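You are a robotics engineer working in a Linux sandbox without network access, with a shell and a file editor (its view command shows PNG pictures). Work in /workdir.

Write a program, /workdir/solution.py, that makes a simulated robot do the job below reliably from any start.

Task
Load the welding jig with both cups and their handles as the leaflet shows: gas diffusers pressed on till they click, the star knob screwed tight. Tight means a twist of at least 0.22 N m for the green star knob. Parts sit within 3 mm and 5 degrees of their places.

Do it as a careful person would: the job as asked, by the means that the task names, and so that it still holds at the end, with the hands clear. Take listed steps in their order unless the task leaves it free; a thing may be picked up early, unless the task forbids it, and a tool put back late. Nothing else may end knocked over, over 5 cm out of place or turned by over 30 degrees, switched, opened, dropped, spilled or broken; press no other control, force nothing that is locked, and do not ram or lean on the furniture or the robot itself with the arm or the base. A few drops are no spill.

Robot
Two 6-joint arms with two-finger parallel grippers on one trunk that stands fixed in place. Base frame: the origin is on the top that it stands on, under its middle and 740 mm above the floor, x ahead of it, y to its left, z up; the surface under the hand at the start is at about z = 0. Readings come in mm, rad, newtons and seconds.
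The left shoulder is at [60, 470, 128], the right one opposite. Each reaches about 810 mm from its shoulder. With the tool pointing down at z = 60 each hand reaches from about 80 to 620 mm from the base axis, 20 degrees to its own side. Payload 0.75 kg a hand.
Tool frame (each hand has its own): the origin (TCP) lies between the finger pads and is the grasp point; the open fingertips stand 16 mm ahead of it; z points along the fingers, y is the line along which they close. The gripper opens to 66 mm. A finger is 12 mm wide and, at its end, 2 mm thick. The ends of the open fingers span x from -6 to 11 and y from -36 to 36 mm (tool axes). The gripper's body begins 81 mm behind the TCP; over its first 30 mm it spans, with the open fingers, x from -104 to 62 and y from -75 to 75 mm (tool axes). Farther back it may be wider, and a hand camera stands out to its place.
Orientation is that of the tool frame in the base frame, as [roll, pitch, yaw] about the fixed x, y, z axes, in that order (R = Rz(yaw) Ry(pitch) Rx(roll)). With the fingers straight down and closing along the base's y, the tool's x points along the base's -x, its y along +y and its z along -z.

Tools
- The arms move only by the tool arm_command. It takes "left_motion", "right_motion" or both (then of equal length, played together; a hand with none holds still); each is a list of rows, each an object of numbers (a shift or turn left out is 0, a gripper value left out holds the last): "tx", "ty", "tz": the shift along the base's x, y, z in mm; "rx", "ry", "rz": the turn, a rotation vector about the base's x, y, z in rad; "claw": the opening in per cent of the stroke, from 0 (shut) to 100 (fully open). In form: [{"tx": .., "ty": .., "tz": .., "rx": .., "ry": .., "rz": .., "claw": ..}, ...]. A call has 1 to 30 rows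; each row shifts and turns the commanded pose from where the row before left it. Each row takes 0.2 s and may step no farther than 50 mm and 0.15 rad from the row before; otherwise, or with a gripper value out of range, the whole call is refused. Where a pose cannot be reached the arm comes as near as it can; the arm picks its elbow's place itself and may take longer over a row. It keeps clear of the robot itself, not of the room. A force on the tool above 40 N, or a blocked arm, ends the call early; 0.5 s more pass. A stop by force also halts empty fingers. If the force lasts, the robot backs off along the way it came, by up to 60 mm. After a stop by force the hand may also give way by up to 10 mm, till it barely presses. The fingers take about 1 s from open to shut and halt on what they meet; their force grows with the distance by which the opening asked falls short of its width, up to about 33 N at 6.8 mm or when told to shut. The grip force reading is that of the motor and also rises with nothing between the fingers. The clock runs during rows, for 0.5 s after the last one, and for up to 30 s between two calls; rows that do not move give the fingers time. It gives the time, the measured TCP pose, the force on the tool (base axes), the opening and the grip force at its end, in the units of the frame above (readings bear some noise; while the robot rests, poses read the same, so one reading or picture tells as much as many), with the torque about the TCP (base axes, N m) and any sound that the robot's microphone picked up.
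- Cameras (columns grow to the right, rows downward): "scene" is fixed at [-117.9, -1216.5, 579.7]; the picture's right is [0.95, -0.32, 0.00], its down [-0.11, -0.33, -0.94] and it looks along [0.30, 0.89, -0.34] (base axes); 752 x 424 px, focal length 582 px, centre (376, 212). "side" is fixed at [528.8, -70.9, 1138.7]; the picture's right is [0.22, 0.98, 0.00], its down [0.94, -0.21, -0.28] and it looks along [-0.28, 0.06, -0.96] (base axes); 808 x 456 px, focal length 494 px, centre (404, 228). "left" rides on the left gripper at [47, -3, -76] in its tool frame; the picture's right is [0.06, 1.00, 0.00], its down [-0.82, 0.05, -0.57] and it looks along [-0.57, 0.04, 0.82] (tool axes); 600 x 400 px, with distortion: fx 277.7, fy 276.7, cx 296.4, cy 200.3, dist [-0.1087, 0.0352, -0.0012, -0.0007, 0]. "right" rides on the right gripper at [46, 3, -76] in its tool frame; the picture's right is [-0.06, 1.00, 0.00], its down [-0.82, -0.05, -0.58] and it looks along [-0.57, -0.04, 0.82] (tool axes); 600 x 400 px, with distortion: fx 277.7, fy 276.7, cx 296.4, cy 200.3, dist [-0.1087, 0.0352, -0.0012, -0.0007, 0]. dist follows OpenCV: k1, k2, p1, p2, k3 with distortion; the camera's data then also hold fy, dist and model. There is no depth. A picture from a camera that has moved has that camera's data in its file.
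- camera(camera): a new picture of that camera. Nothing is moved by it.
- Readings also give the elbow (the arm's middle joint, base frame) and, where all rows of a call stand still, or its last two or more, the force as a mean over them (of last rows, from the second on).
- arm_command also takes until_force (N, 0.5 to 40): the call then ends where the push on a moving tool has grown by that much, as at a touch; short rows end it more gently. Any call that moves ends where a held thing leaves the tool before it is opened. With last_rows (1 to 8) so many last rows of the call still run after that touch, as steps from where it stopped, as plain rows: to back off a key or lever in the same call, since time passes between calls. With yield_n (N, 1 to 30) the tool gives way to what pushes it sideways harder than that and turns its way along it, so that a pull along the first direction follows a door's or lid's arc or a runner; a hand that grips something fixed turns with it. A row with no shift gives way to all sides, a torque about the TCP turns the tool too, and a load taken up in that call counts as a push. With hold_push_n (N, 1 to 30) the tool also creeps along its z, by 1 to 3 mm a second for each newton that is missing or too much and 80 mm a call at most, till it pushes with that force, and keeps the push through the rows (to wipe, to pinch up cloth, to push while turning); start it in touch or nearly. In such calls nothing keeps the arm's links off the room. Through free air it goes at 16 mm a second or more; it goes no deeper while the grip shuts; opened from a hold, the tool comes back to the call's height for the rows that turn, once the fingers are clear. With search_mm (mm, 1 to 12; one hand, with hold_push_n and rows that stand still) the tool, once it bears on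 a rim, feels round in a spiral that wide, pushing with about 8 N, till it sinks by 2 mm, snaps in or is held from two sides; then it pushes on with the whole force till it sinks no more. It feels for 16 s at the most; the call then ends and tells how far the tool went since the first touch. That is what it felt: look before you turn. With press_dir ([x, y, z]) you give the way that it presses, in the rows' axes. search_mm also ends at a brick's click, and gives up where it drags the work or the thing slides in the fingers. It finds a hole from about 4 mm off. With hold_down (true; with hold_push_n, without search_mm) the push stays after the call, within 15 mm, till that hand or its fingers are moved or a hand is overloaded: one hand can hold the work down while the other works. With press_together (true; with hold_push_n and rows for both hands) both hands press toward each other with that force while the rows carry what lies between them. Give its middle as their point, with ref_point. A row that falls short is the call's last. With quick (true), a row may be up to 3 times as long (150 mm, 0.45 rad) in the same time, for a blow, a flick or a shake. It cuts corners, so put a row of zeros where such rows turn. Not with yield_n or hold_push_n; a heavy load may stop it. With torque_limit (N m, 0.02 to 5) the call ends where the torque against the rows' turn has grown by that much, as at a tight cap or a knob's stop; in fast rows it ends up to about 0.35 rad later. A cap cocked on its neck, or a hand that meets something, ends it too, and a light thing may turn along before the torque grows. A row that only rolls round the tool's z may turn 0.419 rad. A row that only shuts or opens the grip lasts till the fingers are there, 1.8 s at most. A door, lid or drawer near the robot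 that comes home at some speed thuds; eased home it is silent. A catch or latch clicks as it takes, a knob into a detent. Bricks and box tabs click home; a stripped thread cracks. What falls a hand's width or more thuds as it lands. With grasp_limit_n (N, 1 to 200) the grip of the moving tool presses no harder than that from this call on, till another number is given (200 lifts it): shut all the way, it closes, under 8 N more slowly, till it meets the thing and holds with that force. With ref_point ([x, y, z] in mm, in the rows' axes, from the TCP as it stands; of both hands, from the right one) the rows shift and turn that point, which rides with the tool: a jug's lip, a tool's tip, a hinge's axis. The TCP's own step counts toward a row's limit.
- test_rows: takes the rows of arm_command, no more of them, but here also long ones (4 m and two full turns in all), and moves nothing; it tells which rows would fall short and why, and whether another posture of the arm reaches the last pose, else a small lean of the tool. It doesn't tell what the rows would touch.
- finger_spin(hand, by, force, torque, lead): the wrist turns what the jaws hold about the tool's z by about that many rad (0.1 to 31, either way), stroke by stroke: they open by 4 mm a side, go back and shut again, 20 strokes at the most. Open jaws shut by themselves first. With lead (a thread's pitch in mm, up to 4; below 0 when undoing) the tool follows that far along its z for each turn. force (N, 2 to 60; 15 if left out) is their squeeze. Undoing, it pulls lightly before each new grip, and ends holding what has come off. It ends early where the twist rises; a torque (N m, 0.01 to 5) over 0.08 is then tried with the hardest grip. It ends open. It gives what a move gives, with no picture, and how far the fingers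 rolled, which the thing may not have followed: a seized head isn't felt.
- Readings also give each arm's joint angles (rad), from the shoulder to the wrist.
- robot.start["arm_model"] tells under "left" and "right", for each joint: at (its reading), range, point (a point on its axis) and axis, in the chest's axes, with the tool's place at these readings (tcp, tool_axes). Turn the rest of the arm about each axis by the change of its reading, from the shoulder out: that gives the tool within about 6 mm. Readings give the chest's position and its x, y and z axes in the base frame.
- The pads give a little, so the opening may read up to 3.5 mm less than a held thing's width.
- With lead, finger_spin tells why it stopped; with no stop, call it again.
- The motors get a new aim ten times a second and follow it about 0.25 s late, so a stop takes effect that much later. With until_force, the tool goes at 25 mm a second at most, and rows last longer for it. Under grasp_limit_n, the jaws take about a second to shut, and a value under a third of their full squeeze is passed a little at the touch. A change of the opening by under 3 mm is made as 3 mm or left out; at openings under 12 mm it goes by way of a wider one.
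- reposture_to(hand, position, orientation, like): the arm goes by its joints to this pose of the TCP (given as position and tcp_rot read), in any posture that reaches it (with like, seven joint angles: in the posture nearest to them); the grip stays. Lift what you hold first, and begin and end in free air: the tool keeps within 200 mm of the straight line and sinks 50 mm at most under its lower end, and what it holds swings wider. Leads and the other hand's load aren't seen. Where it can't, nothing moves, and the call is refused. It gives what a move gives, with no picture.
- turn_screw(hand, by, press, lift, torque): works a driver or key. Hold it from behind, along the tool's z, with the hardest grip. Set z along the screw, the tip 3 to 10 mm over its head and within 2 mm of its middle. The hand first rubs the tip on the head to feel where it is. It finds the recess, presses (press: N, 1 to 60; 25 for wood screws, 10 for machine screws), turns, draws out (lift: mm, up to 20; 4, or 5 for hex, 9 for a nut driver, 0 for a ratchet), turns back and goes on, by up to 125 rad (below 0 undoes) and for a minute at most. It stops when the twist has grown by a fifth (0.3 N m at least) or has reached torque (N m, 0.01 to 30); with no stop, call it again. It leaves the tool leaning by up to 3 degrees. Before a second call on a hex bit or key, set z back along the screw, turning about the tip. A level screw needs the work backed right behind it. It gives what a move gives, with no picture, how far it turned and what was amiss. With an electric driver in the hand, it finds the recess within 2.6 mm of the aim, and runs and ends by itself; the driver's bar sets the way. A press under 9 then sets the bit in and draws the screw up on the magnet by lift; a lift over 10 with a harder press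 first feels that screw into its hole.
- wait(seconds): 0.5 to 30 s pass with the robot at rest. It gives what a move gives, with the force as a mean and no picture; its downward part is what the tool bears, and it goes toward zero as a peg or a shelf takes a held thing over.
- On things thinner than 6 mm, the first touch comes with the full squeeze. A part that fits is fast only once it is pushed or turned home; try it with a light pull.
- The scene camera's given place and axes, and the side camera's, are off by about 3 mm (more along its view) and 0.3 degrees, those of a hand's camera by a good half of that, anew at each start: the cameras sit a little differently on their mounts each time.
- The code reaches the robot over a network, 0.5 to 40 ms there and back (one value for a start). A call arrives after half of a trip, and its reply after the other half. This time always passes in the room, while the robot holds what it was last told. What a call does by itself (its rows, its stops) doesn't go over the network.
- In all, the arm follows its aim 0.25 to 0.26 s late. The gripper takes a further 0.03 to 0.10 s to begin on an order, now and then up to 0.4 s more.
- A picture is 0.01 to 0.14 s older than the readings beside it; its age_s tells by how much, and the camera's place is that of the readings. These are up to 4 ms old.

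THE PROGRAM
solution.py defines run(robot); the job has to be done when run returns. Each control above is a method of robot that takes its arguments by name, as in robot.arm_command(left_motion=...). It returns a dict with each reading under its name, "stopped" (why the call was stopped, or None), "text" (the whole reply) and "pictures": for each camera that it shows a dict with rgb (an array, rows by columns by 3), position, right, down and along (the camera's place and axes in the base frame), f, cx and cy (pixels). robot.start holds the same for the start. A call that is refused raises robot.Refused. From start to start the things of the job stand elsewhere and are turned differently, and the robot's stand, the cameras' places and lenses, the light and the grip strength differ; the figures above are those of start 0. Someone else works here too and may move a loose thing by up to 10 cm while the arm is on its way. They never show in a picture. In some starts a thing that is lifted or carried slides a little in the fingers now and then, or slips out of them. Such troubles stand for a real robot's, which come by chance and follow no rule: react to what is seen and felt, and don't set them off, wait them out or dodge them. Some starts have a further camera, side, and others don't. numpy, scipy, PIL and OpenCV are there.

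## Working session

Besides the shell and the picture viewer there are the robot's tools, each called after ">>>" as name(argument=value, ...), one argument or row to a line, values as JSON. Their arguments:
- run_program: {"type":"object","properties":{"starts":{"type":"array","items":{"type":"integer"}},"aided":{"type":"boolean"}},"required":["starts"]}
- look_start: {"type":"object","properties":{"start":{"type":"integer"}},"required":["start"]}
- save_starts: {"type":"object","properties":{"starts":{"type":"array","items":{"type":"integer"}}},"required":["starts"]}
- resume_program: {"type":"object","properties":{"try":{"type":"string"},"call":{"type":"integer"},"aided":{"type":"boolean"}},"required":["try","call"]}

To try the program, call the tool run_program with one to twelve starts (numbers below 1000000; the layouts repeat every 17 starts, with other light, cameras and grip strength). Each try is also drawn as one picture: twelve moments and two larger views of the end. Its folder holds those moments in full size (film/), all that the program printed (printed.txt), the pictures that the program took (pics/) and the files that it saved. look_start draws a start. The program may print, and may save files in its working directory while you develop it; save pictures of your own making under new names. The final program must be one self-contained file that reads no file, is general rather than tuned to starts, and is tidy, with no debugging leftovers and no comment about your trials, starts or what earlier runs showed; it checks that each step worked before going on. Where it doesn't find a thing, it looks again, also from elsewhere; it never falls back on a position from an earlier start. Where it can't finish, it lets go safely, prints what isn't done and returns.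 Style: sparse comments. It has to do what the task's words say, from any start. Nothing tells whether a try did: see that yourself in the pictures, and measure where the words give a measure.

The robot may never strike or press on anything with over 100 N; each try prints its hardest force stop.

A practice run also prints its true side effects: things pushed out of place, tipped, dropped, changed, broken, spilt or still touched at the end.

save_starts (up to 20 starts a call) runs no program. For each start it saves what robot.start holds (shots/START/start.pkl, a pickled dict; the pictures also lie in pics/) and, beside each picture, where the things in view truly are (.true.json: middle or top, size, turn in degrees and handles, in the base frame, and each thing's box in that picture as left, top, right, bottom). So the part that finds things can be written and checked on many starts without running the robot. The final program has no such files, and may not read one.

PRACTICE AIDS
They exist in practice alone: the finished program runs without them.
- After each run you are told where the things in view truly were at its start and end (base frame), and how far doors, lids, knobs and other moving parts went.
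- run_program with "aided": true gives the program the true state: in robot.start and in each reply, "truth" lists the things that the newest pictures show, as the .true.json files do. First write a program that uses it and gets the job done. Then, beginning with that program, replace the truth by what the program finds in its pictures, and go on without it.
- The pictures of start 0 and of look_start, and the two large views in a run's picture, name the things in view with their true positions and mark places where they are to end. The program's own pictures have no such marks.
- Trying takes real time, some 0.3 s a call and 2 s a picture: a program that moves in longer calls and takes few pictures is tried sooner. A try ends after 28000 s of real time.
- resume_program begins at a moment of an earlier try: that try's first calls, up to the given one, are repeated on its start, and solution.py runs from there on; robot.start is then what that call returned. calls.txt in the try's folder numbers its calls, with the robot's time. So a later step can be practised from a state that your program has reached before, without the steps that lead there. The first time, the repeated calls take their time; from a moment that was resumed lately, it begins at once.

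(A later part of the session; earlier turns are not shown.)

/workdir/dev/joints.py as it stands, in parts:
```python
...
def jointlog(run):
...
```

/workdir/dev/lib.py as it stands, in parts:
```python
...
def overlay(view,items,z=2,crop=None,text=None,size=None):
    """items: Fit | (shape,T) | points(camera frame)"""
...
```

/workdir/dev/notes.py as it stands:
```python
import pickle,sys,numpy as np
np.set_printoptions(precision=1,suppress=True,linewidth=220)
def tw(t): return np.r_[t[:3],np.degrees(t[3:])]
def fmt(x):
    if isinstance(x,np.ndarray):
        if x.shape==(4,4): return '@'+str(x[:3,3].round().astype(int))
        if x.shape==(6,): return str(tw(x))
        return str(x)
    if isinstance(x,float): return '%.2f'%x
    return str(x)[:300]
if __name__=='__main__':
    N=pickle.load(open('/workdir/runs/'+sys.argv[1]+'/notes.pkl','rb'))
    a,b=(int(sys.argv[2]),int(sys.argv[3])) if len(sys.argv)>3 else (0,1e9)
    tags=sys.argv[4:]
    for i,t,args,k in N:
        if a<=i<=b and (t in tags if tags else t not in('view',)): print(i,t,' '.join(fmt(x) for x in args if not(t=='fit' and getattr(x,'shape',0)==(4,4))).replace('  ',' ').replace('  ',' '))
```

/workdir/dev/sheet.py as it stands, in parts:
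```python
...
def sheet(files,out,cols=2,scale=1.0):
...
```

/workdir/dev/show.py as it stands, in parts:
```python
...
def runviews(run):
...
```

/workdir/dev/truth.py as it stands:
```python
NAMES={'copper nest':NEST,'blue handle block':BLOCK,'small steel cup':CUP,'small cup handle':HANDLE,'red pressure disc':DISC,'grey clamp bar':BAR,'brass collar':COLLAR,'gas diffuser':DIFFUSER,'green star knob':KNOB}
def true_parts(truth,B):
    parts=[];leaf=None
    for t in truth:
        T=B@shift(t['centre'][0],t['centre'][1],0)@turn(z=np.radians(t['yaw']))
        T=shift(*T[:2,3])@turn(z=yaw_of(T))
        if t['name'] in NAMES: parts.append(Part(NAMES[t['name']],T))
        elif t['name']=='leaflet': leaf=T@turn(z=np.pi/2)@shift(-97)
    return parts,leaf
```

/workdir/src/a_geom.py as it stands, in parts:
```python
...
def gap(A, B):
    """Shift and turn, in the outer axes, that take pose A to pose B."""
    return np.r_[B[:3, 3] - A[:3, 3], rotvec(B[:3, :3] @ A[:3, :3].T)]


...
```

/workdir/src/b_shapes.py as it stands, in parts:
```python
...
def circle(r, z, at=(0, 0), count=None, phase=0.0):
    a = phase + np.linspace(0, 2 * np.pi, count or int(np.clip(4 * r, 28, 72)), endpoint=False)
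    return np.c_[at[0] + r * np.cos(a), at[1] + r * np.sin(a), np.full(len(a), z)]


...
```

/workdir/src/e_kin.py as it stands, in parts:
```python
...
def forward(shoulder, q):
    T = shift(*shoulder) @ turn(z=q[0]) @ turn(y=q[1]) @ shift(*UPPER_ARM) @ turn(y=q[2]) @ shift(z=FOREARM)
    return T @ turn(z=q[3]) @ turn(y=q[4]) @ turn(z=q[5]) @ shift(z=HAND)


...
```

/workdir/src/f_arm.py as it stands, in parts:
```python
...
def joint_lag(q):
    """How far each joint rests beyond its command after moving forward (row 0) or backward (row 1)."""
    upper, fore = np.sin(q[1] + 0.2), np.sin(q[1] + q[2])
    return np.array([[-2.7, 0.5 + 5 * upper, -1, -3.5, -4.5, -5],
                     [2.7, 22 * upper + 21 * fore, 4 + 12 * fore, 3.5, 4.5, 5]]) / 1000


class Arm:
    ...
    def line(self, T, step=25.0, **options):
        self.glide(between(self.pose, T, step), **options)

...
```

View /workdir/start0/pics/000_side.png

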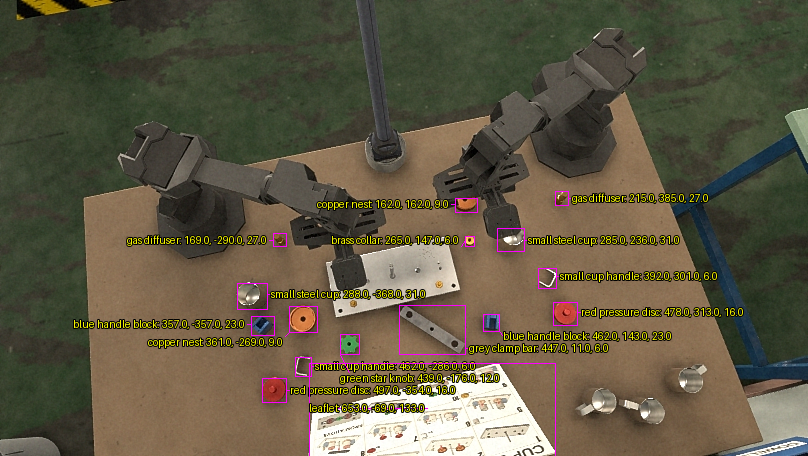

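View /workdir/start0/pics/000_scene.png

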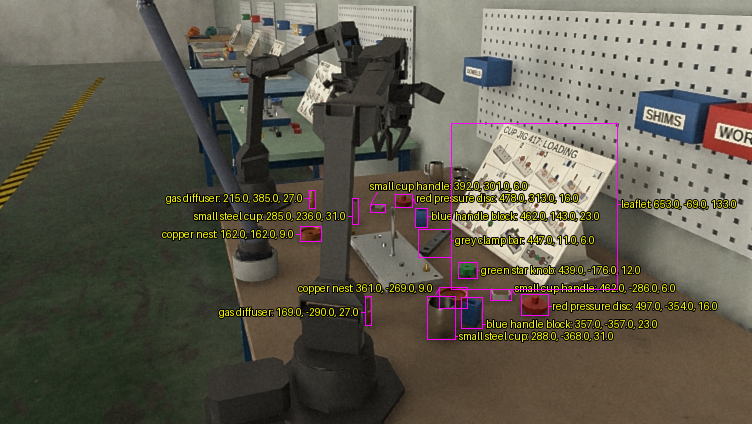

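```bash
cd /workdir/dev && for r in 010_start9 010_start3; do python3 notes.py $r 0 10000 over down grip move | cut -c1-110; done; cat ../runs/010_start9/calls.txt | sed -n 440,475p | cut -c1-200
```

```text
26 move copper nest left 1.00 @[-5 0 19] @[ 71 197 0] @[ 0 60 16]
33 grip copper nest 0.00 [-0.7 0.5 -0.9 -0. 0.2 -0.2]
36 move copper nest right 1.04 @[-5 0 19] @[ 234 -266 0] @[ 0 60 16]
42 grip copper nest 57.70 [ 0.2 0.1 -0.3 -0.2 -0.1 0.1]
56 over [-0.1 0.1 10.8 -0.3 0.4 -0.3]
59 down [ 0.3 -0. 0.7 0.1 -0.1 -0.1]
63 move copper nest left 9.58 @[ 2 0 20] @[167 168 0] @[ 0 -60 16]
71 grip copper nest 58.00 [-0.6 -0.1 -0.7 -0.1 0.1 0.3]
84 over [-0.6 0. 14. -0.2 0.8 0. ]
87 down [-0.5 -0.4 0. 0.2 -0.5 -0.5]
91 move blue handle block right 0.51 @[ 8 0 24] @[-126 -212 0] @[ 0 -106 16]
99 grip blue handle block 25.20 [-0. -1.1 0.1 -0.1 0.2 -0.3]
107 over [ 0.6 0.3 12. 0.4 0.3 0. ]
110 down [ 0. 1.4 0.8 0.2 -0.2 0.1]
114 move blue handle block left 4.29 @[ 5 0 24] @[189 113 0] @[ 0 106 16]
128 grip blue handle block 25.50 [-0.7 -0.4 0. 0.2 -0.1 -0.1]
141 over [ 0.6 -0.6 12. -0.6 0.1 -0.1]
144 down [ 0.4 -0.7 0.4 -0.1 0. 0.3]
148 move gas diffuser right 1.75 @[-5 0 19] @[ 35 -213 0] @[ 43 -100 20]
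155 grip gas diffuser 17.10 [ 0.3 0. -0.9 -0.1 0.1 0. ]
168 over [ 0.6 0.1 16.2 0.3 0.2 0. ]
171 down [-0.2 -0. 1.3 -0.1 0.1 -0.1]
182 move gas diffuser left 1.78 @[-5 0 19] @[ 21 484 0] @[ 43 100 20]
190 grip gas diffuser 17.10 [-0.2 0.2 -1. 0.3 0.1 0.1]
203 over [ 0.4 -0.6 16.7 -0.2 0.3 -0.1]
206 down [ 0.1 -0.1 1.7 -0. 0.1 0. ]
217 move steel cup right 0.11 @[-3 0 50] @[ 30 -502 0] @[ 0 -60 26]
225 grip steel cup 49.00 [ 0.1 0.1 -0. 0.2 0.2 0.2]
233 over [ 0.4 0.4 10.8 0.2 0.2 0.1]
236 down [ 0.8 0.3 0.5 0.1 0.1 -0. ]
240 move steel cup left 0.12 @[-3 0 50] @[239 285 0] @[ 0 60 26]
249 grip steel cup 48.70 [-0.2 -0. -2. 0. 0.3 -0.3]
262 over [ 0.7 -0.9 11.4 -0.1 -0. 0. ]
265 down [ 0.8 -0.6 -0.2 -0.2 -0.2 -0.1]
269 move cup handle left 4.05 @[12 -7 16] @[ -7 307 0] @[ 6 99 72]
274 grip cup handle 0.80 [-0. -0.2 -0.5 0.2 0.5 -0.2]
282 over [-0.1 -0.2 38.3 -0.1 -0.1 -0. ]
285 down [ 5.2 -4. 25.6 -3.6 -1.9 0.5]
290 move cup handle right 4.09 @[12 7 16] @[ 37 -266 0] @[ 6 -99 72]
298 grip cup handle 0.80 [-0.4 -0.1 0.1 0.1 -0.1 0.1]
309 over [ 0.1 0.2 37.4 0.3 0.6 -0.1]
312 down [ 0.5 -0.1 2.8 0.4 0. 0.1]
317 move red pressure disc right 0.02 @[-3 0 35] @[ -54 -417 0] @[ 0 60 82]
323 grip red pressure disc 12.90 [-0.8 -0.5 -0.7 -0. 0.1 -0.3]
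336 over [ 0.6 0.1 12.8 0.5 0.3 0. ]
339 down [ 0.6 -0.6 1.6 -0.1 0. 0. ]
343 move red pressure disc left 2.39 @[ 1 0 36] @[182 403 0] @[ 0 -60 82]
350 grip red pressure disc 12.90 [-0.5 0.1 -0.2 0. 0.4 0.2]
363 over [ 1. -0.2 9.6 0.1 0. 0. ]
366 down [ 0.6 0. 0.2 -0.2 -0.1 0.1]
370 move grey clamp bar right 0.23 @[-3 0 19] @[143 -28 0] @[ 0 0 98]
379 grip grey clamp bar 25.80 [-0.4 0.1 -0.4 -0. 0.1 0.1]
392 over [-0.1 -0.3 40.4 0.6 0.6 0. ]
395 down [ 0.5 -1.3 0.8 0.3 -0.1 0.2]
399 move brass collar left 1.77 @[-1 0 20] @[-10 358 0] @[ 0 0 110]
406 grip brass collar 21.00 [ 0.4 -0. 0.3 0.1 -0.3 0.1]
419 over [ 1.5 -0.2 28.3 -0.5 0.3 0.2]
422 down [ 0.4 -0. 6.3 -0.8 -0.5 -0.2]
426 move green star knob right 0.02 @[ 3 0 28] @[ 251 -357 0] @[ 0 0 122]
432 grip green star knob 37.80 [ 0.5 0.7 -0.7 0. -0. 0.2]
445 over [ 0.5 -0. 18.5 0.1 -0. -0. ]
447 down [ 0.2 -0.6 14.1 -0.5 0.4 0.4]
26 move copper nest left 0.98 @[-5 0 19] @[224 350 0] @[ 0 60 16]
32 grip copper nest 57.80 [-0.1 0. 0.2 -0.3 -0.2 0.1]
39 over [ 0.1 -0.4 11.8 -0.2 -0.1 0.1]
42 down [-0. 0.2 0.9 -0. -0. 0.1]
46 move copper nest right 2.10 @[-6 0 18] @[115 42 0] @[ 0 -60 16]
53 grip copper nest 57.50 [ 0.5 0.5 1. 0. -0.2 -0. ]
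67 over [ 0.7 0.6 11.7 0.6 -0.2 0. ]
70 down [0. 0.3 0.7 0.2 0. 0.1]
74 move blue handle block right 0.64 @[ 8 0 24] @[ 60 -194 0] @[ 0 -106 16]
82 grip blue handle block 25.20 [ 0.1 -0.5 -0.4 -0.4 -0.2 -0.1]
91 over [ 0.5 0.4 11.5 0.8 -0.3 0. ]
94 down [ 0.1 0.6 0.6 0.1 0. -0.1]
98 move blue handle block left 0.72 @[ 8 0 24] @[123 162 0] @[ 0 106 16]
107 grip blue handle block 25.20 [-0. 0.2 -0.2 -0.2 0.1 0. ]
117 over [ 0.4 -0.6 11. -0.7 -0.2 -0. ]
120 down [ 0.3 -0.7 0.8 -0.2 -0.2 0.1]
124 move gas diffuser right 1.78 @[-5 0 19] @[ 163 -223 0] @[ 43 -100 20]
131 grip gas diffuser 17.30 [-0.5 -0.4 0.3 -0.2 0.1 0.3]
140 over [ 0.6 0.7 16. -0.1 -0.5 -0.2]
143 down [ 0.8 0. 2.4 0.4 0.1 -0.2]
154 move gas diffuser left 1.92 @[-5 0 19] @[189 95 0] @[ 43 100 20]
168 grip gas diffuser 17.30 [-1. 0.5 -1.1 0.1 0.1 -0.1]
177 over [ 0.4 -0.6 16. 0.1 0. -0.1]
180 down [ 0.4 -0.8 1.4 -0. 0.2 -0.2]
191 move steel cup left 0.07 @[-3 0 50] @[144 504 0] @[ 0 60 26]
201 grip steel cup 49.00 [-0.5 0.4 0.1 0.3 -0.1 0.2]
208 over [ 0.1 -0.6 10.8 -0.1 -0.5 -0.1]
211 down [ 0.1 -1.1 -0.3 0. -0.2 -0.1]
215 move steel cup right 0.07 @[-3 0 50] @[ 6 -273 0] @[ 0 -60 26]
222 grip steel cup 49.00 [-0.1 0.6 -0.3 0. -0.1 0.1]
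231 over [ 0.2 0.7 10.9 0.2 0. 0. ]
234 down [ 0. 0.4 -0.5 0.3 -0. 0.1]
238 move cup handle left 4.14 @[12 -7 16] @[ 38 194 0] @[ 6 99 72]
248 grip cup handle 0.00 [-0. -0.6 0.2 0.1 0.1 0. ]
256 over [ 0.1 -0.2 38.3 -0.7 -0.5 0.4]
259 down [-0.5 -0. -1.6 -0.3 -0. 0.3]
264 move cup handle right 5.00 @[12 7 16] @[ 104 -318 0] @[ 6 -99 72]
273 grip cup handle 1.00 [-0.5 -0.1 -0.3 -0.1 0.2 -0.1]
283 over [-0.3 0. 38.1 0.6 -0.7 -0.1]
286 down [-0.6 -0. -0.7 -0.3 -0.2 0. ]
291 move red pressure disc right 0.01 @[-3 0 35] @[ -3 -401 0] @[ 0 -60 82]
303 grip red pressure disc 12.90 [-0.9 0. -0.1 0.2 0.1 -0.2]
316 over [ 0.1 0.3 7.7 1. 0. -0.2]
319 down [ 0.7 -0.2 0.6 0.1 -0.2 -0. ]
323 move red pressure disc left 0.04 @[-3 0 35] @[-52 245 0] @[ 0 60 82]
329 grip red pressure disc 12.90 [-0.1 0.7 0.1 0.1 -0.1 0.4]
440 641.9 s arm_command
441 643.2 s arm_command
442 644.5 s arm_command
443 645.8 s arm_command
444 647.1 s arm_command
445 648.7 s arm_command
446 650.0 s arm_command
447 650.0 s camera
448 650.1 s camera
449 717.6 s finger_spin
450 781.0 s finger_spin
451 850.9 s finger_spin
452 915.9 s finger_spin
453 983.1 s finger_spin
454 983.9 s arm_command
455 986.0 s arm_command
456 986.0 s camera
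```

```bash
cd /workdir/dev && cat t3.py; python3 - <<'E'
from joints import *
D=jointlog('011_start9')
for d in D[:90]:
    print(d['i'],d['n'],'dc',np.round((d['c']-d['c0'])*1000,1),'dq',np.round((d['q']-d['q0'])*1000,1),'lag',np.round((d['q']-d['c'])*1000,1))
E
```

```text
def run(robot):
    a=Arm(robot,'right'); a.anchor()
    a.glide(a.arc(a.pose,shift(400,-200,170)@turn(z=.5)@DOWN,0))
    q0=a.q-joint_lag(a.q).mean(0)
    def go(d,rows=3): a.play([forward(a.shoulder,q0+np.array(d)/1000)]*rows)
    for k in range(5): go(np.zeros(6))
    for j,(h,s) in enumerate([(2,1),(12,1.5),(6,1.5),(2,1.5),(3,1.5),(4,1.5)]):
        e=np.eye(6)[j]
        for k in range(9): go(e*(h+k*s))
        for k in range(9): go(e*(8*s-h-2-k*s))
        go(e*0)
2 9 dc [-377.1    4.6  380.4   -1.5 -424.6 -871.9] dq [-382.1   22.4  371.     1.8 -420.7 -877.3] lag [-4.2 19.7  8.2  2.2 -0.  -4. ]
3 3 dc [-4.2  2.9  0.8  2.2 -0.  -4. ] dq [ 0.   0.5 -0.7  0.   0.2  0. ] lag [ 0.  17.3  6.8  0.   0.2  0. ]
4 3 dc [0. 0. 0. 0. 0. 0.] dq [-0.2 -0.2  0.3 -0.  -0.1 -0.2] lag [-0.1 17.   7.1 -0.   0.1 -0.1]
5 3 dc [0. 0. 0. 0. 0. 0.] dq [ 0.1 -0.3  0.4  0.  -0.1  0.1] lag [-0.  16.8  7.5  0.   0.  -0. ]
6 3 dc [0. 0. 0. 0. 0. 0.] dq [-0.2 -0.2  0.6 -0.  -0.4 -0.2] lag [-0.2 16.6  8.1 -0.  -0.4 -0.2]
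7 3 dc [0. 0. 0. 0. 0. 0.] dq [0. 0. 0. 0. 0. 0.] lag [-0.2 16.6  8.1 -0.  -0.4 -0.2]
8 3 dc [ 2.  0. -0. -0.  0.  0.] dq [ 0.3 -1.6  2.4 -0.3 -2.7  0.3] lag [-1.9 15.  10.4 -0.3 -3.1  0.1]
9 3 dc [ 1. -0.  0.  0. -0.  0.] dq [ 0.8  0.1 -0.1  0.   0.   0.8] lag [-2.1 15.1 10.3 -0.3 -3.1  1. ]
10 3 dc [ 1.  0. -0.  0.  0. -0.] dq [ 0.2  0.2 -0.3  0.   0.1  0.2] lag [-2.9 15.3 10.  -0.3 -3.   1.2]
11 3 dc [ 1. -0.  0. -0. -0.  0.] dq [ 1.   0.2 -1.   0.   0.8  1. ] lag [-2.9 15.5  9.  -0.3 -2.2  2.2]
12 3 dc [1. 0. 0. 0. 0. 0.] dq [ 0.9  0.4 -0.6 -0.7  2.3 -4. ] lag [-3.  15.9  8.4 -1.   0.1 -1.9]
13 3 dc [ 1. -0.  0. -0.  0.  0.] dq [ 0.   0.4 -1.   0.   0.5  0. ] lag [-4.  16.4  7.4 -1.   0.7 -1.8]
14 3 dc [ 1.  0. -0. -0.  0. -0.] dq [ 3.4 -0.8  0.5 -0.2 -0.7  0.4] lag [-1.6 15.5  7.9 -1.2 -0.  -1.5]
15 3 dc [ 1. -0.  0.  0. -0.  0.] dq [ 0.2  0.1 -0.9  0.   0.7  0.2] lag [-2.4 15.7  7.1 -1.2  0.7 -1.3]
16 3 dc [1. 0. 0. 0. 0. 0.] dq [-0.5 -0.2 -0.1  1.   0.1 -0.6] lag [-3.9 15.5  6.9 -0.2  0.8 -1.9]
17 3 dc [-6.  0. -0.  0.  0. -0.] dq [0. 0. 0. 0. 0. 0.] lag [ 2.1 15.5  6.9 -0.2  0.8 -1.9]
18 3 dc [-1. -0.  0. -0. -0.  0.] dq [-0.6 -0.7  0.7 -1.   0.2 -0.5] lag [ 2.5 14.8  7.7 -1.2  1.  -2.3]
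19 3 dc [-1.  0. -0. -0.  0. -0.] dq [-0.1  0.2 -0.7 -0.   0.4 -0.1] lag [ 3.4 15.   7.  -1.2  1.4 -2.5]
20 3 dc [-1. -0.  0.  0. -0.  0.] dq [-1.7  0.1  0.1  1.  -0.4  0.1] lag [ 2.6 15.2  7.1 -0.2  1.  -2.3]
21 3 dc [-1.  0.  0.  0.  0. -0.] dq [ 0.  -0.  -0.3 -0.   0.3  0. ] lag [ 3.6 15.1  6.8 -0.2  1.3 -2.3]
22 3 dc [-1. -0.  0. -0.  0.  0.] dq [-1.2 -0.1 -0.2 -0.   0.3 -0.2] lag [ 3.5 15.   6.6 -0.2  1.6 -2.5]
23 3 dc [-1.  0. -0.  0.  0. -0.] dq [-1.7 -0.7  1.  -0.  -0.3 -1.7] lag [ 2.8 14.3  7.6 -0.2  1.3 -4.2]
24 3 dc [-1.  0. -0.  0.  0.  0.] dq [-1.3 -0.3  0.4  0.  -0.1  0.7] lag [ 2.5 14.1  8.  -0.2  1.2 -3.5]
25 3 dc [-1.  0.  0. -0. -0.  0.] dq [-0.1  0.3 -0.4 -0.   0.1 -0.1] lag [ 3.3 14.4  7.6 -0.2  1.3 -3.7]
26 3 dc [ 4.  0.  0.  0.  0. -0.] dq [0. 0. 0. 0. 0. 0.] lag [-0.7 14.4  7.6 -0.2  1.3 -3.7]
27 3 dc [ 0. 12.  0.  0. -0.  0.] dq [ 0.5  3.1 -1.2  2.  -2.3  0.3] lag [-0.2  5.5  6.4  1.8 -1.  -3.4]
28 3 dc [-0.   1.5  0.  -0.   0.  -0. ] dq [ 0.   0.1  0.6  0.  -0.6 -0. ] lag [-0.2  4.1  7.   1.8 -1.6 -3.4]
29 3 dc [0.  1.5 0.  0.  0.  0. ] dq [-0.4  2.2 -0.8  0.3  0.6 -0.5] lag [-0.6  4.7  6.1  2.1 -1.  -3.9]
30 3 dc [ 0.   1.5  0.  -0.  -0.   0. ] dq [ 0.3  1.6  1.   0.  -2.6  0.2] lag [-0.4  4.8  7.2  2.1 -3.6 -3.6]
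31 3 dc [0.  1.5 0.  0.  0.  0. ] dq [-0.3  0.2  1.  -0.  -1.2 -0.3] lag [-0.7  3.5  8.2  2.1 -4.9 -4. ]
32 3 dc [ 0.   1.5  0.  -0.   0.  -0. ] dq [ 0.2 -1.   1.5  0.  -0.5  0.2] lag [-0.5  1.   9.7  2.1 -5.3 -3.7]
33 3 dc [ 0.   1.5 -0.   0.   0.   0. ] dq [-0.9  0.9  0.7 -0.  -1.6 -0.9] lag [-1.4  0.4 10.4  2.1 -6.9 -4.6]
34 3 dc [ 0.   1.5 -0.  -0.   0.  -0. ] dq [ 1.7  6.4  0.4 -1.3  4.6  1.9] lag [ 0.3  5.3 10.8  0.8 -2.4 -2.8]
35 3 dc [0.  1.5 0.  0.  0.  0. ] dq [-0.3  1.7 -2.1  0.3  2.4 -0.3] lag [ 0.   5.5  8.7  1.1  0.  -3.1]
36 3 dc [ -0. -26.   0.  -0.  -0.  -0.] dq [-0.  -1.8  0.9 -0.3 -1.1  0. ] lag [ 0.  29.7  9.6  0.8 -1.1 -3.1]
37 3 dc [ 0.  -1.5 -0.   0.   0.   0. ] dq [-0.3  0.4 -1.6 -0.   1.2 -0.3] lag [-0.3 31.6  8.   0.8  0.1 -3.4]
38 3 dc [ 0.  -1.5 -0.  -0.   0.   0. ] dq [-0.4 -1.6  1.4  0.8 -1.9 -0.5] lag [-0.7 31.5  9.4  1.6 -1.8 -3.9]
39 3 dc [-0.  -1.5  0.   0.   0.  -0. ] dq [-0.1  0.6 -1.8 -0.5  5.4 -0. ] lag [-0.8 33.6  7.5  1.1  3.6 -3.9]
40 3 dc [ 0.  -1.5  0.   0.   0.  -0. ] dq [ 0.3 -7.   1.4 -0.6 -5.5  0.3] lag [-0.5 28.1  9.   0.5 -1.9 -3.6]
41 3 dc [-0.  -1.5 -0.  -0.  -0.   0. ] dq [-0.2 -0.3 -0.2 -0.   0.5 -0.2] lag [-0.7 29.3  8.7  0.5 -1.3 -3.7]
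42 3 dc [ 0.  -1.5  0.  -0.   0.  -0. ] dq [-0.6 -2.2  0.5  1.7 -0.6 -0.8] lag [-1.3 28.6  9.2  2.1 -2.  -4.5]
43 3 dc [ 0.  -1.5  0.   0.   0.  -0. ] dq [ 1.  -0.  -0.9 -1.7  3.3  1.2] lag [-0.3 30.1  8.3  0.5  1.3 -3.4]
44 3 dc [ 0.  -1.5  0.  -0.   0.  -0. ] dq [-0.3 -1.1  1.2 -0.3 -2.1 -0.3] lag [-0.7 30.5  9.5  0.2 -0.8 -3.7]
45 3 dc [ 0. 14. -0.  0.  0.  0.] dq [ 0.   0.4 -1.3 -0.   0.9  0. ] lag [-0.6 16.9  8.2  0.2  0.1 -3.6]
46 3 dc [0. 0. 6. 0. 0. 0.] dq [ 0.   0.   0.3  0.  -0.3 -0. ] lag [-0.6 17.   2.5  0.2 -0.3 -3.6]
47 3 dc [-0.   0.   1.5  0.  -0.   0. ] dq [-0.1 -0.1  2.2  0.3 -0.1 -0.2] lag [-0.7 16.8  3.2  0.5 -0.4 -3.8]
48 3 dc [-0.   0.   1.5 -0.   0.  -0. ] dq [-0.1 -0.9  1.7 -0.  -0.8 -0.1] lag [-0.8 15.9  3.4  0.5 -1.1 -3.9]
49 3 dc [ 0.  -0.   1.5  0.   0.   0. ] dq [ 0.4  0.7  2.4  0.3 -1.1  0.4] lag [-0.4 16.6  4.3  0.8 -2.2 -3.5]
50 3 dc [0.  0.  1.5 0.  0.  0. ] dq [-0.2 -0.2  0.6 -0.  -0.4 -0.2] lag [-0.6 16.4  3.4  0.8 -2.6 -3.7]
51 3 dc [ 0.  -0.   1.5 -0.   0.   0. ] dq [-0.5 -1.3  6.3  0.5 -2.  -0.6] lag [-1.1 15.1  8.1  1.3 -4.6 -4.3]
52 3 dc [ 0.  -0.   1.5  0.   0.   0. ] dq [ 0.1 -0.3  0.4  0.  -0.1  0.1] lag [-1.  14.9  7.   1.3 -4.8 -4.1]
53 3 dc [-0.  -0.   1.5 -0.  -0.  -0. ] dq [ 0.1  0.3  4.3 -0.5 -0.5  0.2] lag [-0.8 15.2  9.8  0.8 -5.2 -3.9]
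54 3 dc [0.  0.  1.5 0.  0.  0. ] dq [ 0.1 -0.3  0.4  0.  -0.1  0.1] lag [-0.7 14.9  8.7  0.8 -5.4 -3.8]
55 3 dc [  0.   0. -14.  -0.   0.   0.] dq [-0.2 -0.3 -9.   0.8  7.1 -0.3] lag [-0.9 14.6 13.7  1.6  1.8 -4.1]
56 3 dc [-0.   0.  -1.5  0.   0.  -0. ] dq [ 0.6  0.5 -6.7 -0.2  5.3  0.6] lag [-0.3 15.1  8.5  1.5  7.1 -3.5]
57 3 dc [ 0.  -0.  -1.5 -0.   0.  -0. ] dq [ 0.   0.4 -1.   0.   0.5  0. ] lag [-0.3 15.5  9.   1.5  7.6 -3.4]
58 3 dc [ 0.   0.  -1.5  0.  -0.   0. ] dq [ 0.2 -0.5 -0.6 -0.3 -0.9  0.3] lag [-0.1 15.   9.9  1.1  6.7 -3.2]
59 3 dc [-0.   0.  -1.5  0.   0.  -0. ] dq [ 0.2 -0.1 -2.6 -0.7 -1.3  0.3] lag [ 0.2 14.9  8.8  0.5  5.5 -2.9]
60 3 dc [ 0.  -0.  -1.5 -0.  -0.   0. ] dq [ 0.   0.4 -1.3  0.   0.9  0. ] lag [ 0.2 15.3  9.   0.5  6.3 -2.8]
61 3 dc [ 0.   0.  -1.5  0.   0.   0. ] dq [ 0.  -0.7  0.  -0.3 -1.3  0.1] lag [ 0.2 14.6 10.6  0.2  5.  -2.8]
62 3 dc [-0.   0.  -1.5  0.   0.  -0. ] dq [-0.3 -0.  -0.6 -0.   0.7 -0.3] lag [-0.1 14.6 11.4  0.2  5.7 -3.1]
63 3 dc [ 0.   0.  -1.5 -0.  -0.   0. ] dq [ 0.2 -0.2 -3.1 -0.5  0.3  2.3] lag [ 0.2 14.4  9.9 -0.3  6.  -0.8]
64 3 dc [-0.  0.  8.  0.  0. -0.] dq [-0.6  1.4  1.4  1.3 -7.  -0.8] lag [-0.5 15.8  3.2  1.  -1.  -1.6]
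65 3 dc [ 0.  0.  0.  2. -0.  0.] dq [-0.  -0.5  0.7  0.  -0.2 -0. ] lag [-0.5 15.3  4.  -1.  -1.2 -1.6]
66 3 dc [ 0.   0.  -0.   1.5  0.   0. ] dq [ 0.1 -0.2  0.7 -0.  -0.4  0.1] lag [-0.4 15.   4.6 -2.5 -1.7 -1.5]
67 3 dc [ 0.  -0.   0.   1.5  0.  -0. ] dq [0. 0. 0. 0. 0. 0.] lag [-0.4 15.   4.6 -4.  -1.7 -1.5]
68 3 dc [ 0.   0.   0.   1.5  0.  -0. ] dq [ 0.1 -0.2  0.7 -0.  -0.4  0.1] lag [-0.2 14.8  5.3 -5.5 -2.1 -1.3]
69 3 dc [0.  0.  0.  1.5 0.  0. ] dq [ 0.7 -0.6  0.9  5.  -1.1  1.1] lag [ 0.5 14.2  6.2 -2.1 -3.3 -0.2]
70 3 dc [ 0.   0.   0.   1.5  0.  -0. ] dq [-0.   1.1 -1.3  0.3  2.2 -0. ] lag [ 0.5 15.3  4.9 -3.2 -1.1 -0.2]
71 3 dc [ 0.   0.   0.   1.5 -0.   0. ] dq [-0.  -0.5  0.7  0.  -0.2 -0. ] lag [ 0.4 14.8  5.6 -4.7 -1.3 -0.3]
72 3 dc [ 0.   0.   0.   1.5  0.  -0. ] dq [ 0.1 -0.2  0.7  0.  -0.4  0.1] lag [ 0.6 14.6  6.3 -6.2 -1.8 -0.1]
73 3 dc [0.  0.  0.  1.5 0.  0. ] dq [ 0.8 -0.8  2.1  5.  -2.2 -0.7] lag [ 1.4 13.8  8.4 -2.8 -4.  -0.9]
74 3 dc [ 0.  0. -0. -6.  0.  0.] dq [-0.5 -0.2  0.2  0.  -0.1 -0.5] lag [ 0.9 13.7  8.7  3.2 -4.  -1.4]
75 3 dc [ 0.   0.   0.  -1.5  0.  -0. ] dq [-0.6  0.3 -0.5 -4.3  4.9 -0.1] lag [ 0.3 14.   8.2  0.4  0.9 -1.4]
76 3 dc [ 0.   0.   0.  -1.5  0.   0. ] dq [ 0.  -0.  -0.3 -0.   0.3  0. ] lag [ 0.3 13.9  7.9  1.9  1.2 -1.4]
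77 3 dc [ 0.   0.  -0.  -1.5  0.   0. ] dq [-0.1  0.2 -0.6  0.2  1.4 -0.1] lag [ 0.2 14.1  7.4  3.6  2.6 -1.5]
78 3 dc [ 0.   0.   0.  -1.5 -0.  -0. ] dq [-0.1  0.2 -0.7 -0.   0.4 -0.1] lag [ 0.1 14.3  6.7  5.1  3.1 -1.7]
79 3 dc [ 0.   0.   0.  -1.5  0.   0. ] dq [ 0.   0.4 -1.  -0.   0.5  0. ] lag [ 0.1 14.8  5.7  6.6  3.6 -1.6]
80 3 dc [ 0.   0.   0.  -1.5  0.  -0. ] dq [ 0.1  0.1  0.2 -7.3 -1.1 -1.2] lag [ 0.2 14.8  5.9  0.8  2.5 -2.8]
81 3 dc [ 0.   0.   0.  -1.5 -0.   0. ] dq [0. 0. 0. 0. 0. 0.] lag [ 0.2 14.8  5.9  2.3  2.5 -2.8]
82 3 dc [ 0.   0.   0.  -1.5 -0.  -0. ] dq [0. 0. 0. 0. 0. 0.] lag [ 0.2 14.8  5.9  3.8  2.5 -2.8]
83 3 dc [ 0. -0. -0.  4.  0.  0.] dq [-0. -0.  0.  0. -0.  2.] lag [ 0.2 14.8  5.9 -0.2  2.5 -0.8]
84 3 dc [0. 0. 0. 0. 3. 0.] dq [-0.1 -1.   1.1 -0.  -0.1 -0.1] lag [ 0.1 13.8  7.1 -0.2 -0.6 -0.9]
85 3 dc [ 0.   0.   0.  -0.   1.5 -0. ] dq [ 0.2  0.2 -0.3  0.   0.1  0.2] lag [ 0.3 14.   6.7 -0.2 -2.  -0.7]
86 3 dc [ 0.   0.   0.  -0.   1.5  0. ] dq [0. 0. 0. 0. 0. 0.] lag [ 0.3 14.   6.7 -0.2 -3.5 -0.7]
87 3 dc [0.  0.  0.  0.  1.5 0. ] dq [-0.2  0.9 -1.   0.3  2.1 -0.2] lag [ 0.1 15.   5.8  0.2 -3.  -0.9]
88 3 dc [ 0.   0.   0.   0.   1.5 -0. ] dq [-0.3 -1.6  3.3 -0.  -1.7 -0.3] lag [-0.2 13.4  9.   0.2 -6.2 -1.2]
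89 3 dc [ 0.   0.   0.  -0.   1.5  0. ] dq [ 0.1 -0.3  0.4  0.  -0.1  0.1] lag [-0.1 13.1  9.4  0.2 -7.8 -1.1]
90 3 dc [ 0.  -0.   0.   0.   1.5  0. ] dq [-0.3  1.1 -1.7  0.3  2.5 -0.4] lag [-0.4 14.3  7.8  0.5 -6.8 -1.4]
91 3 dc [ 0.   0.   0.   0.   1.5 -0. ] dq [ 0.  -0.3  0.2  1.8 10.9 -0.1] lag [-0.4 13.9  8.   2.3  2.6 -1.6]
```

```bash
cd /workdir/dev && cat plantest.py sheet.py && python3 - <<'E'
from show import *
ims=[]
for run in ['008_start2']:
    idx,get,L,N=runviews(run)
    for i,t,a,k in N:
        if t=='survey':
            v=get(i); ims.append(overlay(v,[],z=.8,text=str(i)))
sheet(ims,'/workdir/pics/s.png',4)
E
```

```text
from lib import *
exec(open('/workdir/dev/truth.py').read())
def dbg(*a,**k): pass
class R: pass
def make(n,jig):
    r=R(); r.start=pickle.load(open(f'/workdir/shots/{n}/start.pkl','rb'))
    job=Job(r); B=inv(shift(*jig))
    for a in job.arms: a.rough_base=B
    T={}
    for f in glob.glob(f'/workdir/shots/{n}/pics/*.true.json'):
        for t in json.load(open(f))['things']: T[(t['name'],tuple(t['centre']))]=t
    job.parts,job.leaflet=true_parts(T.values(),B)
    return job
def jigpos(n):
    s=pickle.load(open(f'/workdir/shots/{n}/start.pkl','rb')); out=[]
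    for c in s['pictures']:
        if c in('scene','side'):
            v=View(s['pictures'][c]); a=R(); a.gain=1; balance(a,v); T=spot_plate(v)
            f=Fit(v,JIG,inv(v.pose)@T,[15,15,3,.01,.01,.05]); out.append((round(f.support,2),c,(v.pose@f.pose)[:2,3].round()))
    return out
if __name__=='__main__':
    for n in range(17): print(n,jigpos(n))
import cv2,sys,numpy as np
def sheet(files,out,cols=2,scale=1.0):
    ims=[cv2.imread(f) if isinstance(f,str) else f for f in files]
    ims=[cv2.resize(i,None,fx=scale,fy=scale,interpolation=cv2.INTER_AREA if scale<1 else cv2.INTER_CUBIC) for i in ims]
    h=max(i.shape[0] for i in ims); w=max(i.shape[1] for i in ims)
    rows=(len(ims)+cols-1)//cols
    S=np.zeros((rows*h,cols*w,3),np.uint8)
    for k,i in enumerate(ims):
        S[(k//cols)*h:(k//cols)*h+i.shape[0],(k%cols)*w:(k%cols)*w+i.shape[1]]=i
    cv2.imwrite(out,S)
if __name__=='__main__':
    sheet(sys.argv[4:],sys.argv[1],int(sys.argv[2]),float(sys.argv[3]))
```

View /workdir/pics/s.png

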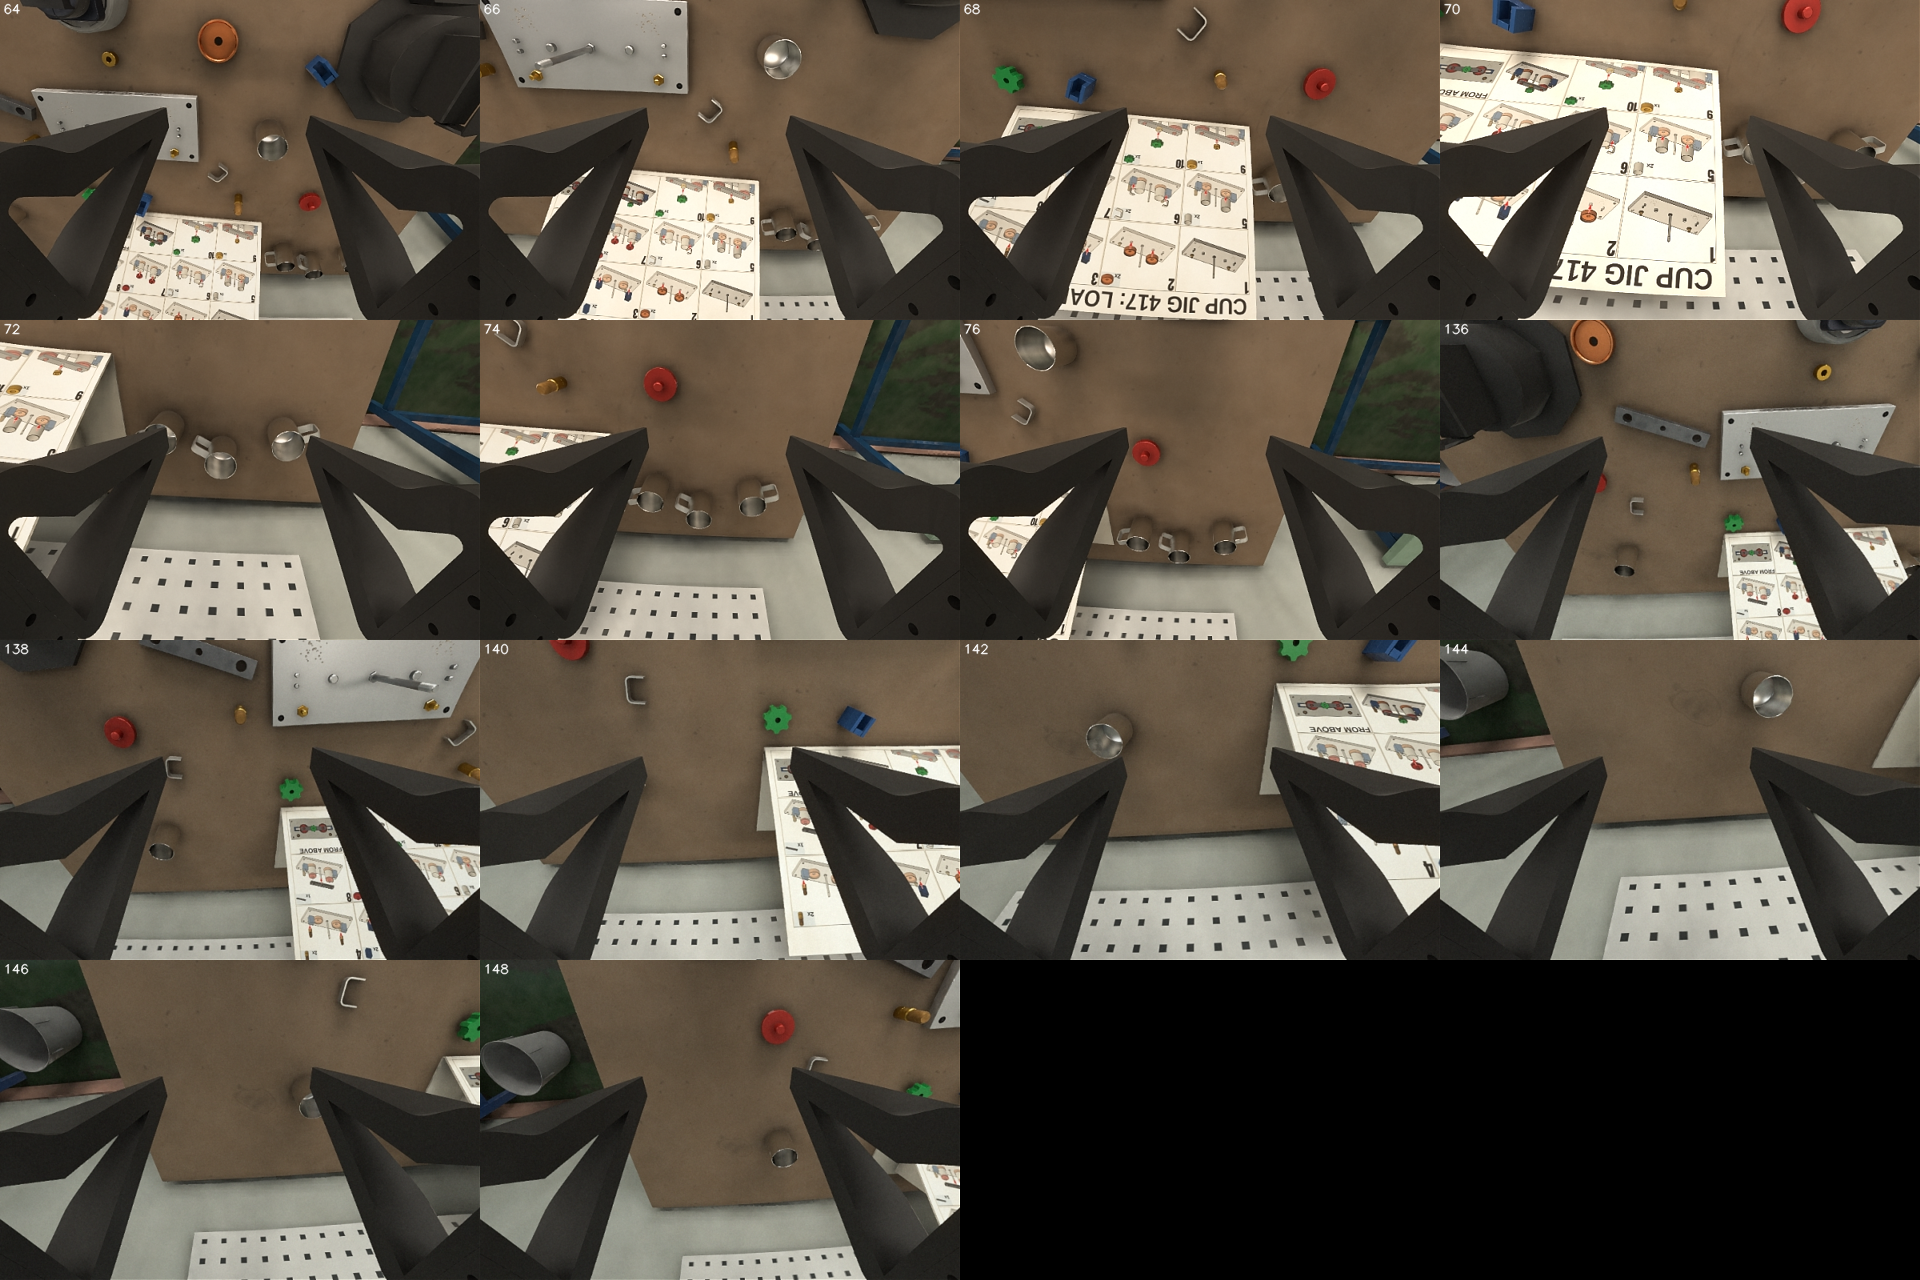

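```bash
cd /workdir/dev && export OMP_NUM_THREADS=1 OPENBLAS_NUM_THREADS=1 && python3 - <<'E'
from joints import *
np.set_printoptions(precision=1)
for run in ['010_start9','010_start3','010_start0','010_start2','009_start3']:
    D=jointlog(run)
    for side in('left','right'):
        R=[[[] for j in range(6)] for w in range(2)]
        for d in D:
            if d['side']!=side or d['n']<6 or d['n']==30 or any(c is None for c in d['cs']): continue
            lead=d['cs'][-2]; way=np.sign(np.round(lead-d['cs'][-1],4)); v=d['cs'][-4]-d['cs'][-6]
            for j in range(6):
                if way[j]*v[j]>0.008: w=0 if way[j]>0 else 1; R[w][j].append(1000*(d['q']-lead-joint_lag(d['q'])[w])[j])
        print(run,side[0],' | '.join(' '.join('%5.1f±%.1f'%(np.median(r),1.48*np.median(np.abs(r-np.median(r)))) if len(r)>2 else '    -    ' for r in R[w]) for w in range(2)))
E
```

```text
010_start9 l  -1.1±2.9   4.5±3.7   1.7±2.8  -4.0±2.8  -0.7±3.9   2.2±6.4 |  -1.6±2.3   1.8±3.7  -3.8±5.4  -1.2±4.3   1.2±4.8  -1.5±3.0
010_start9 r   0.7±3.1   3.8±4.2  -4.0±6.7   1.2±1.7   1.5±3.4   2.1±6.6 |   5.9±2.6   2.2±4.5  -4.1±5.7   3.2±0.2   0.5±5.4  -0.5±4.3
010_start3 l   5.8±3.4   3.9±4.3   6.3±8.2   2.6±0.1 -10.0±3.9   1.7±4.1 |  -1.9±2.2  -0.3±5.4   9.4±5.4  -1.9±0.4  -7.1±7.0  -6.2±5.5
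010_start3 r   2.9±1.6  -2.0±3.1   5.2±3.1   2.3±1.2   1.9±3.0   5.7±5.5 |  -0.3±2.9  -4.9±3.2   4.8±3.4  -1.0±2.4  -1.7±4.1  -1.9±2.4
010_start0 l   1.4±0.3   2.6±2.1   3.5±3.2     -      -0.1±1.9   0.3±2.8 |     -      -1.5±4.0  -0.9±3.8     -      -2.8±3.4     -    
010_start0 r   3.2±1.2   2.7±2.1  -0.5±2.7  -1.9±1.9  -2.2±3.0   3.2±1.5 |   3.0±1.6   1.5±3.8   0.7±5.3  -2.8±2.8   0.2±1.6   0.7±3.6
010_start2 l   4.5±10.1  -0.8±5.7   5.6±10.3     -      -2.2±7.8   1.3±1.3 |  -2.0±3.4  -1.4±4.7   0.6±6.6     -      -5.9±5.6   2.9±2.1
010_start2 r     -       0.2±1.6   3.1±4.6     -       5.1±0.7     -     |   0.4±0.6  -4.1±3.6   1.1±1.9     -       1.5±3.5  -5.0±2.8
009_start3 l     -         -         -         -         -         -     |     -         -         -         -         -         -    
009_start3 r     -         -         -         -         -         -     |     -         -         -         -         -         -    
```

```bash
cd /workdir/dev && export OMP_NUM_THREADS=1 OPENBLAS_NUM_THREADS=1 && cat plot.py && python3 - <<'E'
from joints import *
im=np.full((1000,1800,3),255,np.uint8)
for r,(run,side) in enumerate([(a,b) for a in['010_start9','010_start3'] for b in('left','right')]):
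    D=[d for d in jointlog(run) if d['side']==side]; S=np.zeros(3)
    E=np.array([gap(forward(S,d['c']),forward(S,d['q']-joint_lag(d['q']).mean(0))) for d in D])*[1,1,1,500,500,500]
    for k in range(6):
        ox,oy=300*k,125+250*r; cv2.line(im,(ox,oy),(ox+290,oy),(0,0,0))
        for t in(-4,-2,2,4): cv2.line(im,(ox,oy-t*20),(ox+290,oy-t*20),(220,220,220))
        for n,e in enumerate(E[:,k]): cv2.circle(im,(ox+int(290*n/len(E)),int(oy-e*20)),2,(200,0,0) if D[n]['n']>5 else (0,0,220),-1)
cv2.imwrite('/workdir/pics/s.png',im)
E
```

```text
import numpy as np, cv2
def plots(panels,out,cols=3,w=330,h=230):
    ims=[]
    for title,series in panels:
        im=np.full((h,w,3),255,np.uint8)
        X=np.concatenate([s[0] for s in series]); Y=np.concatenate([s[1] for s in series])
        x0,x1,y0,y1=X.min(),X.max()+1e-9,Y.min(),Y.max()+1e-9
        for k,s in enumerate(series):
            c=[(200,0,0),(0,0,220),(0,150,0),(0,140,200),(150,0,150),(0,0,0)][k%6]
            P=np.c_[35+(np.array(s[0])-x0)/(x1-x0)*(w-45),h-18-(np.array(s[1])-y0)/(y1-y0)*(h-36)].astype(np.int32)
            if len(s)<3: cv2.polylines(im,[P],False,c,1,cv2.LINE_AA)
            for p in P: cv2.circle(im,tuple(map(int,p)),2,c,-1)
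        for t,p in((title,(60,12)),(f'{y1:.3g}',(0,22)),(f'{y0:.3g}',(0,h-18)),(f'{x0:.3g}',(30,h-3)),(f'{x1:.3g}',(w-40,h-3))): cv2.putText(im,t,p,0,.38,(0,0,0),1,cv2.LINE_AA)
        ims.append(im)
    from sheet import sheet
    sheet(ims,out,cols,1)
```

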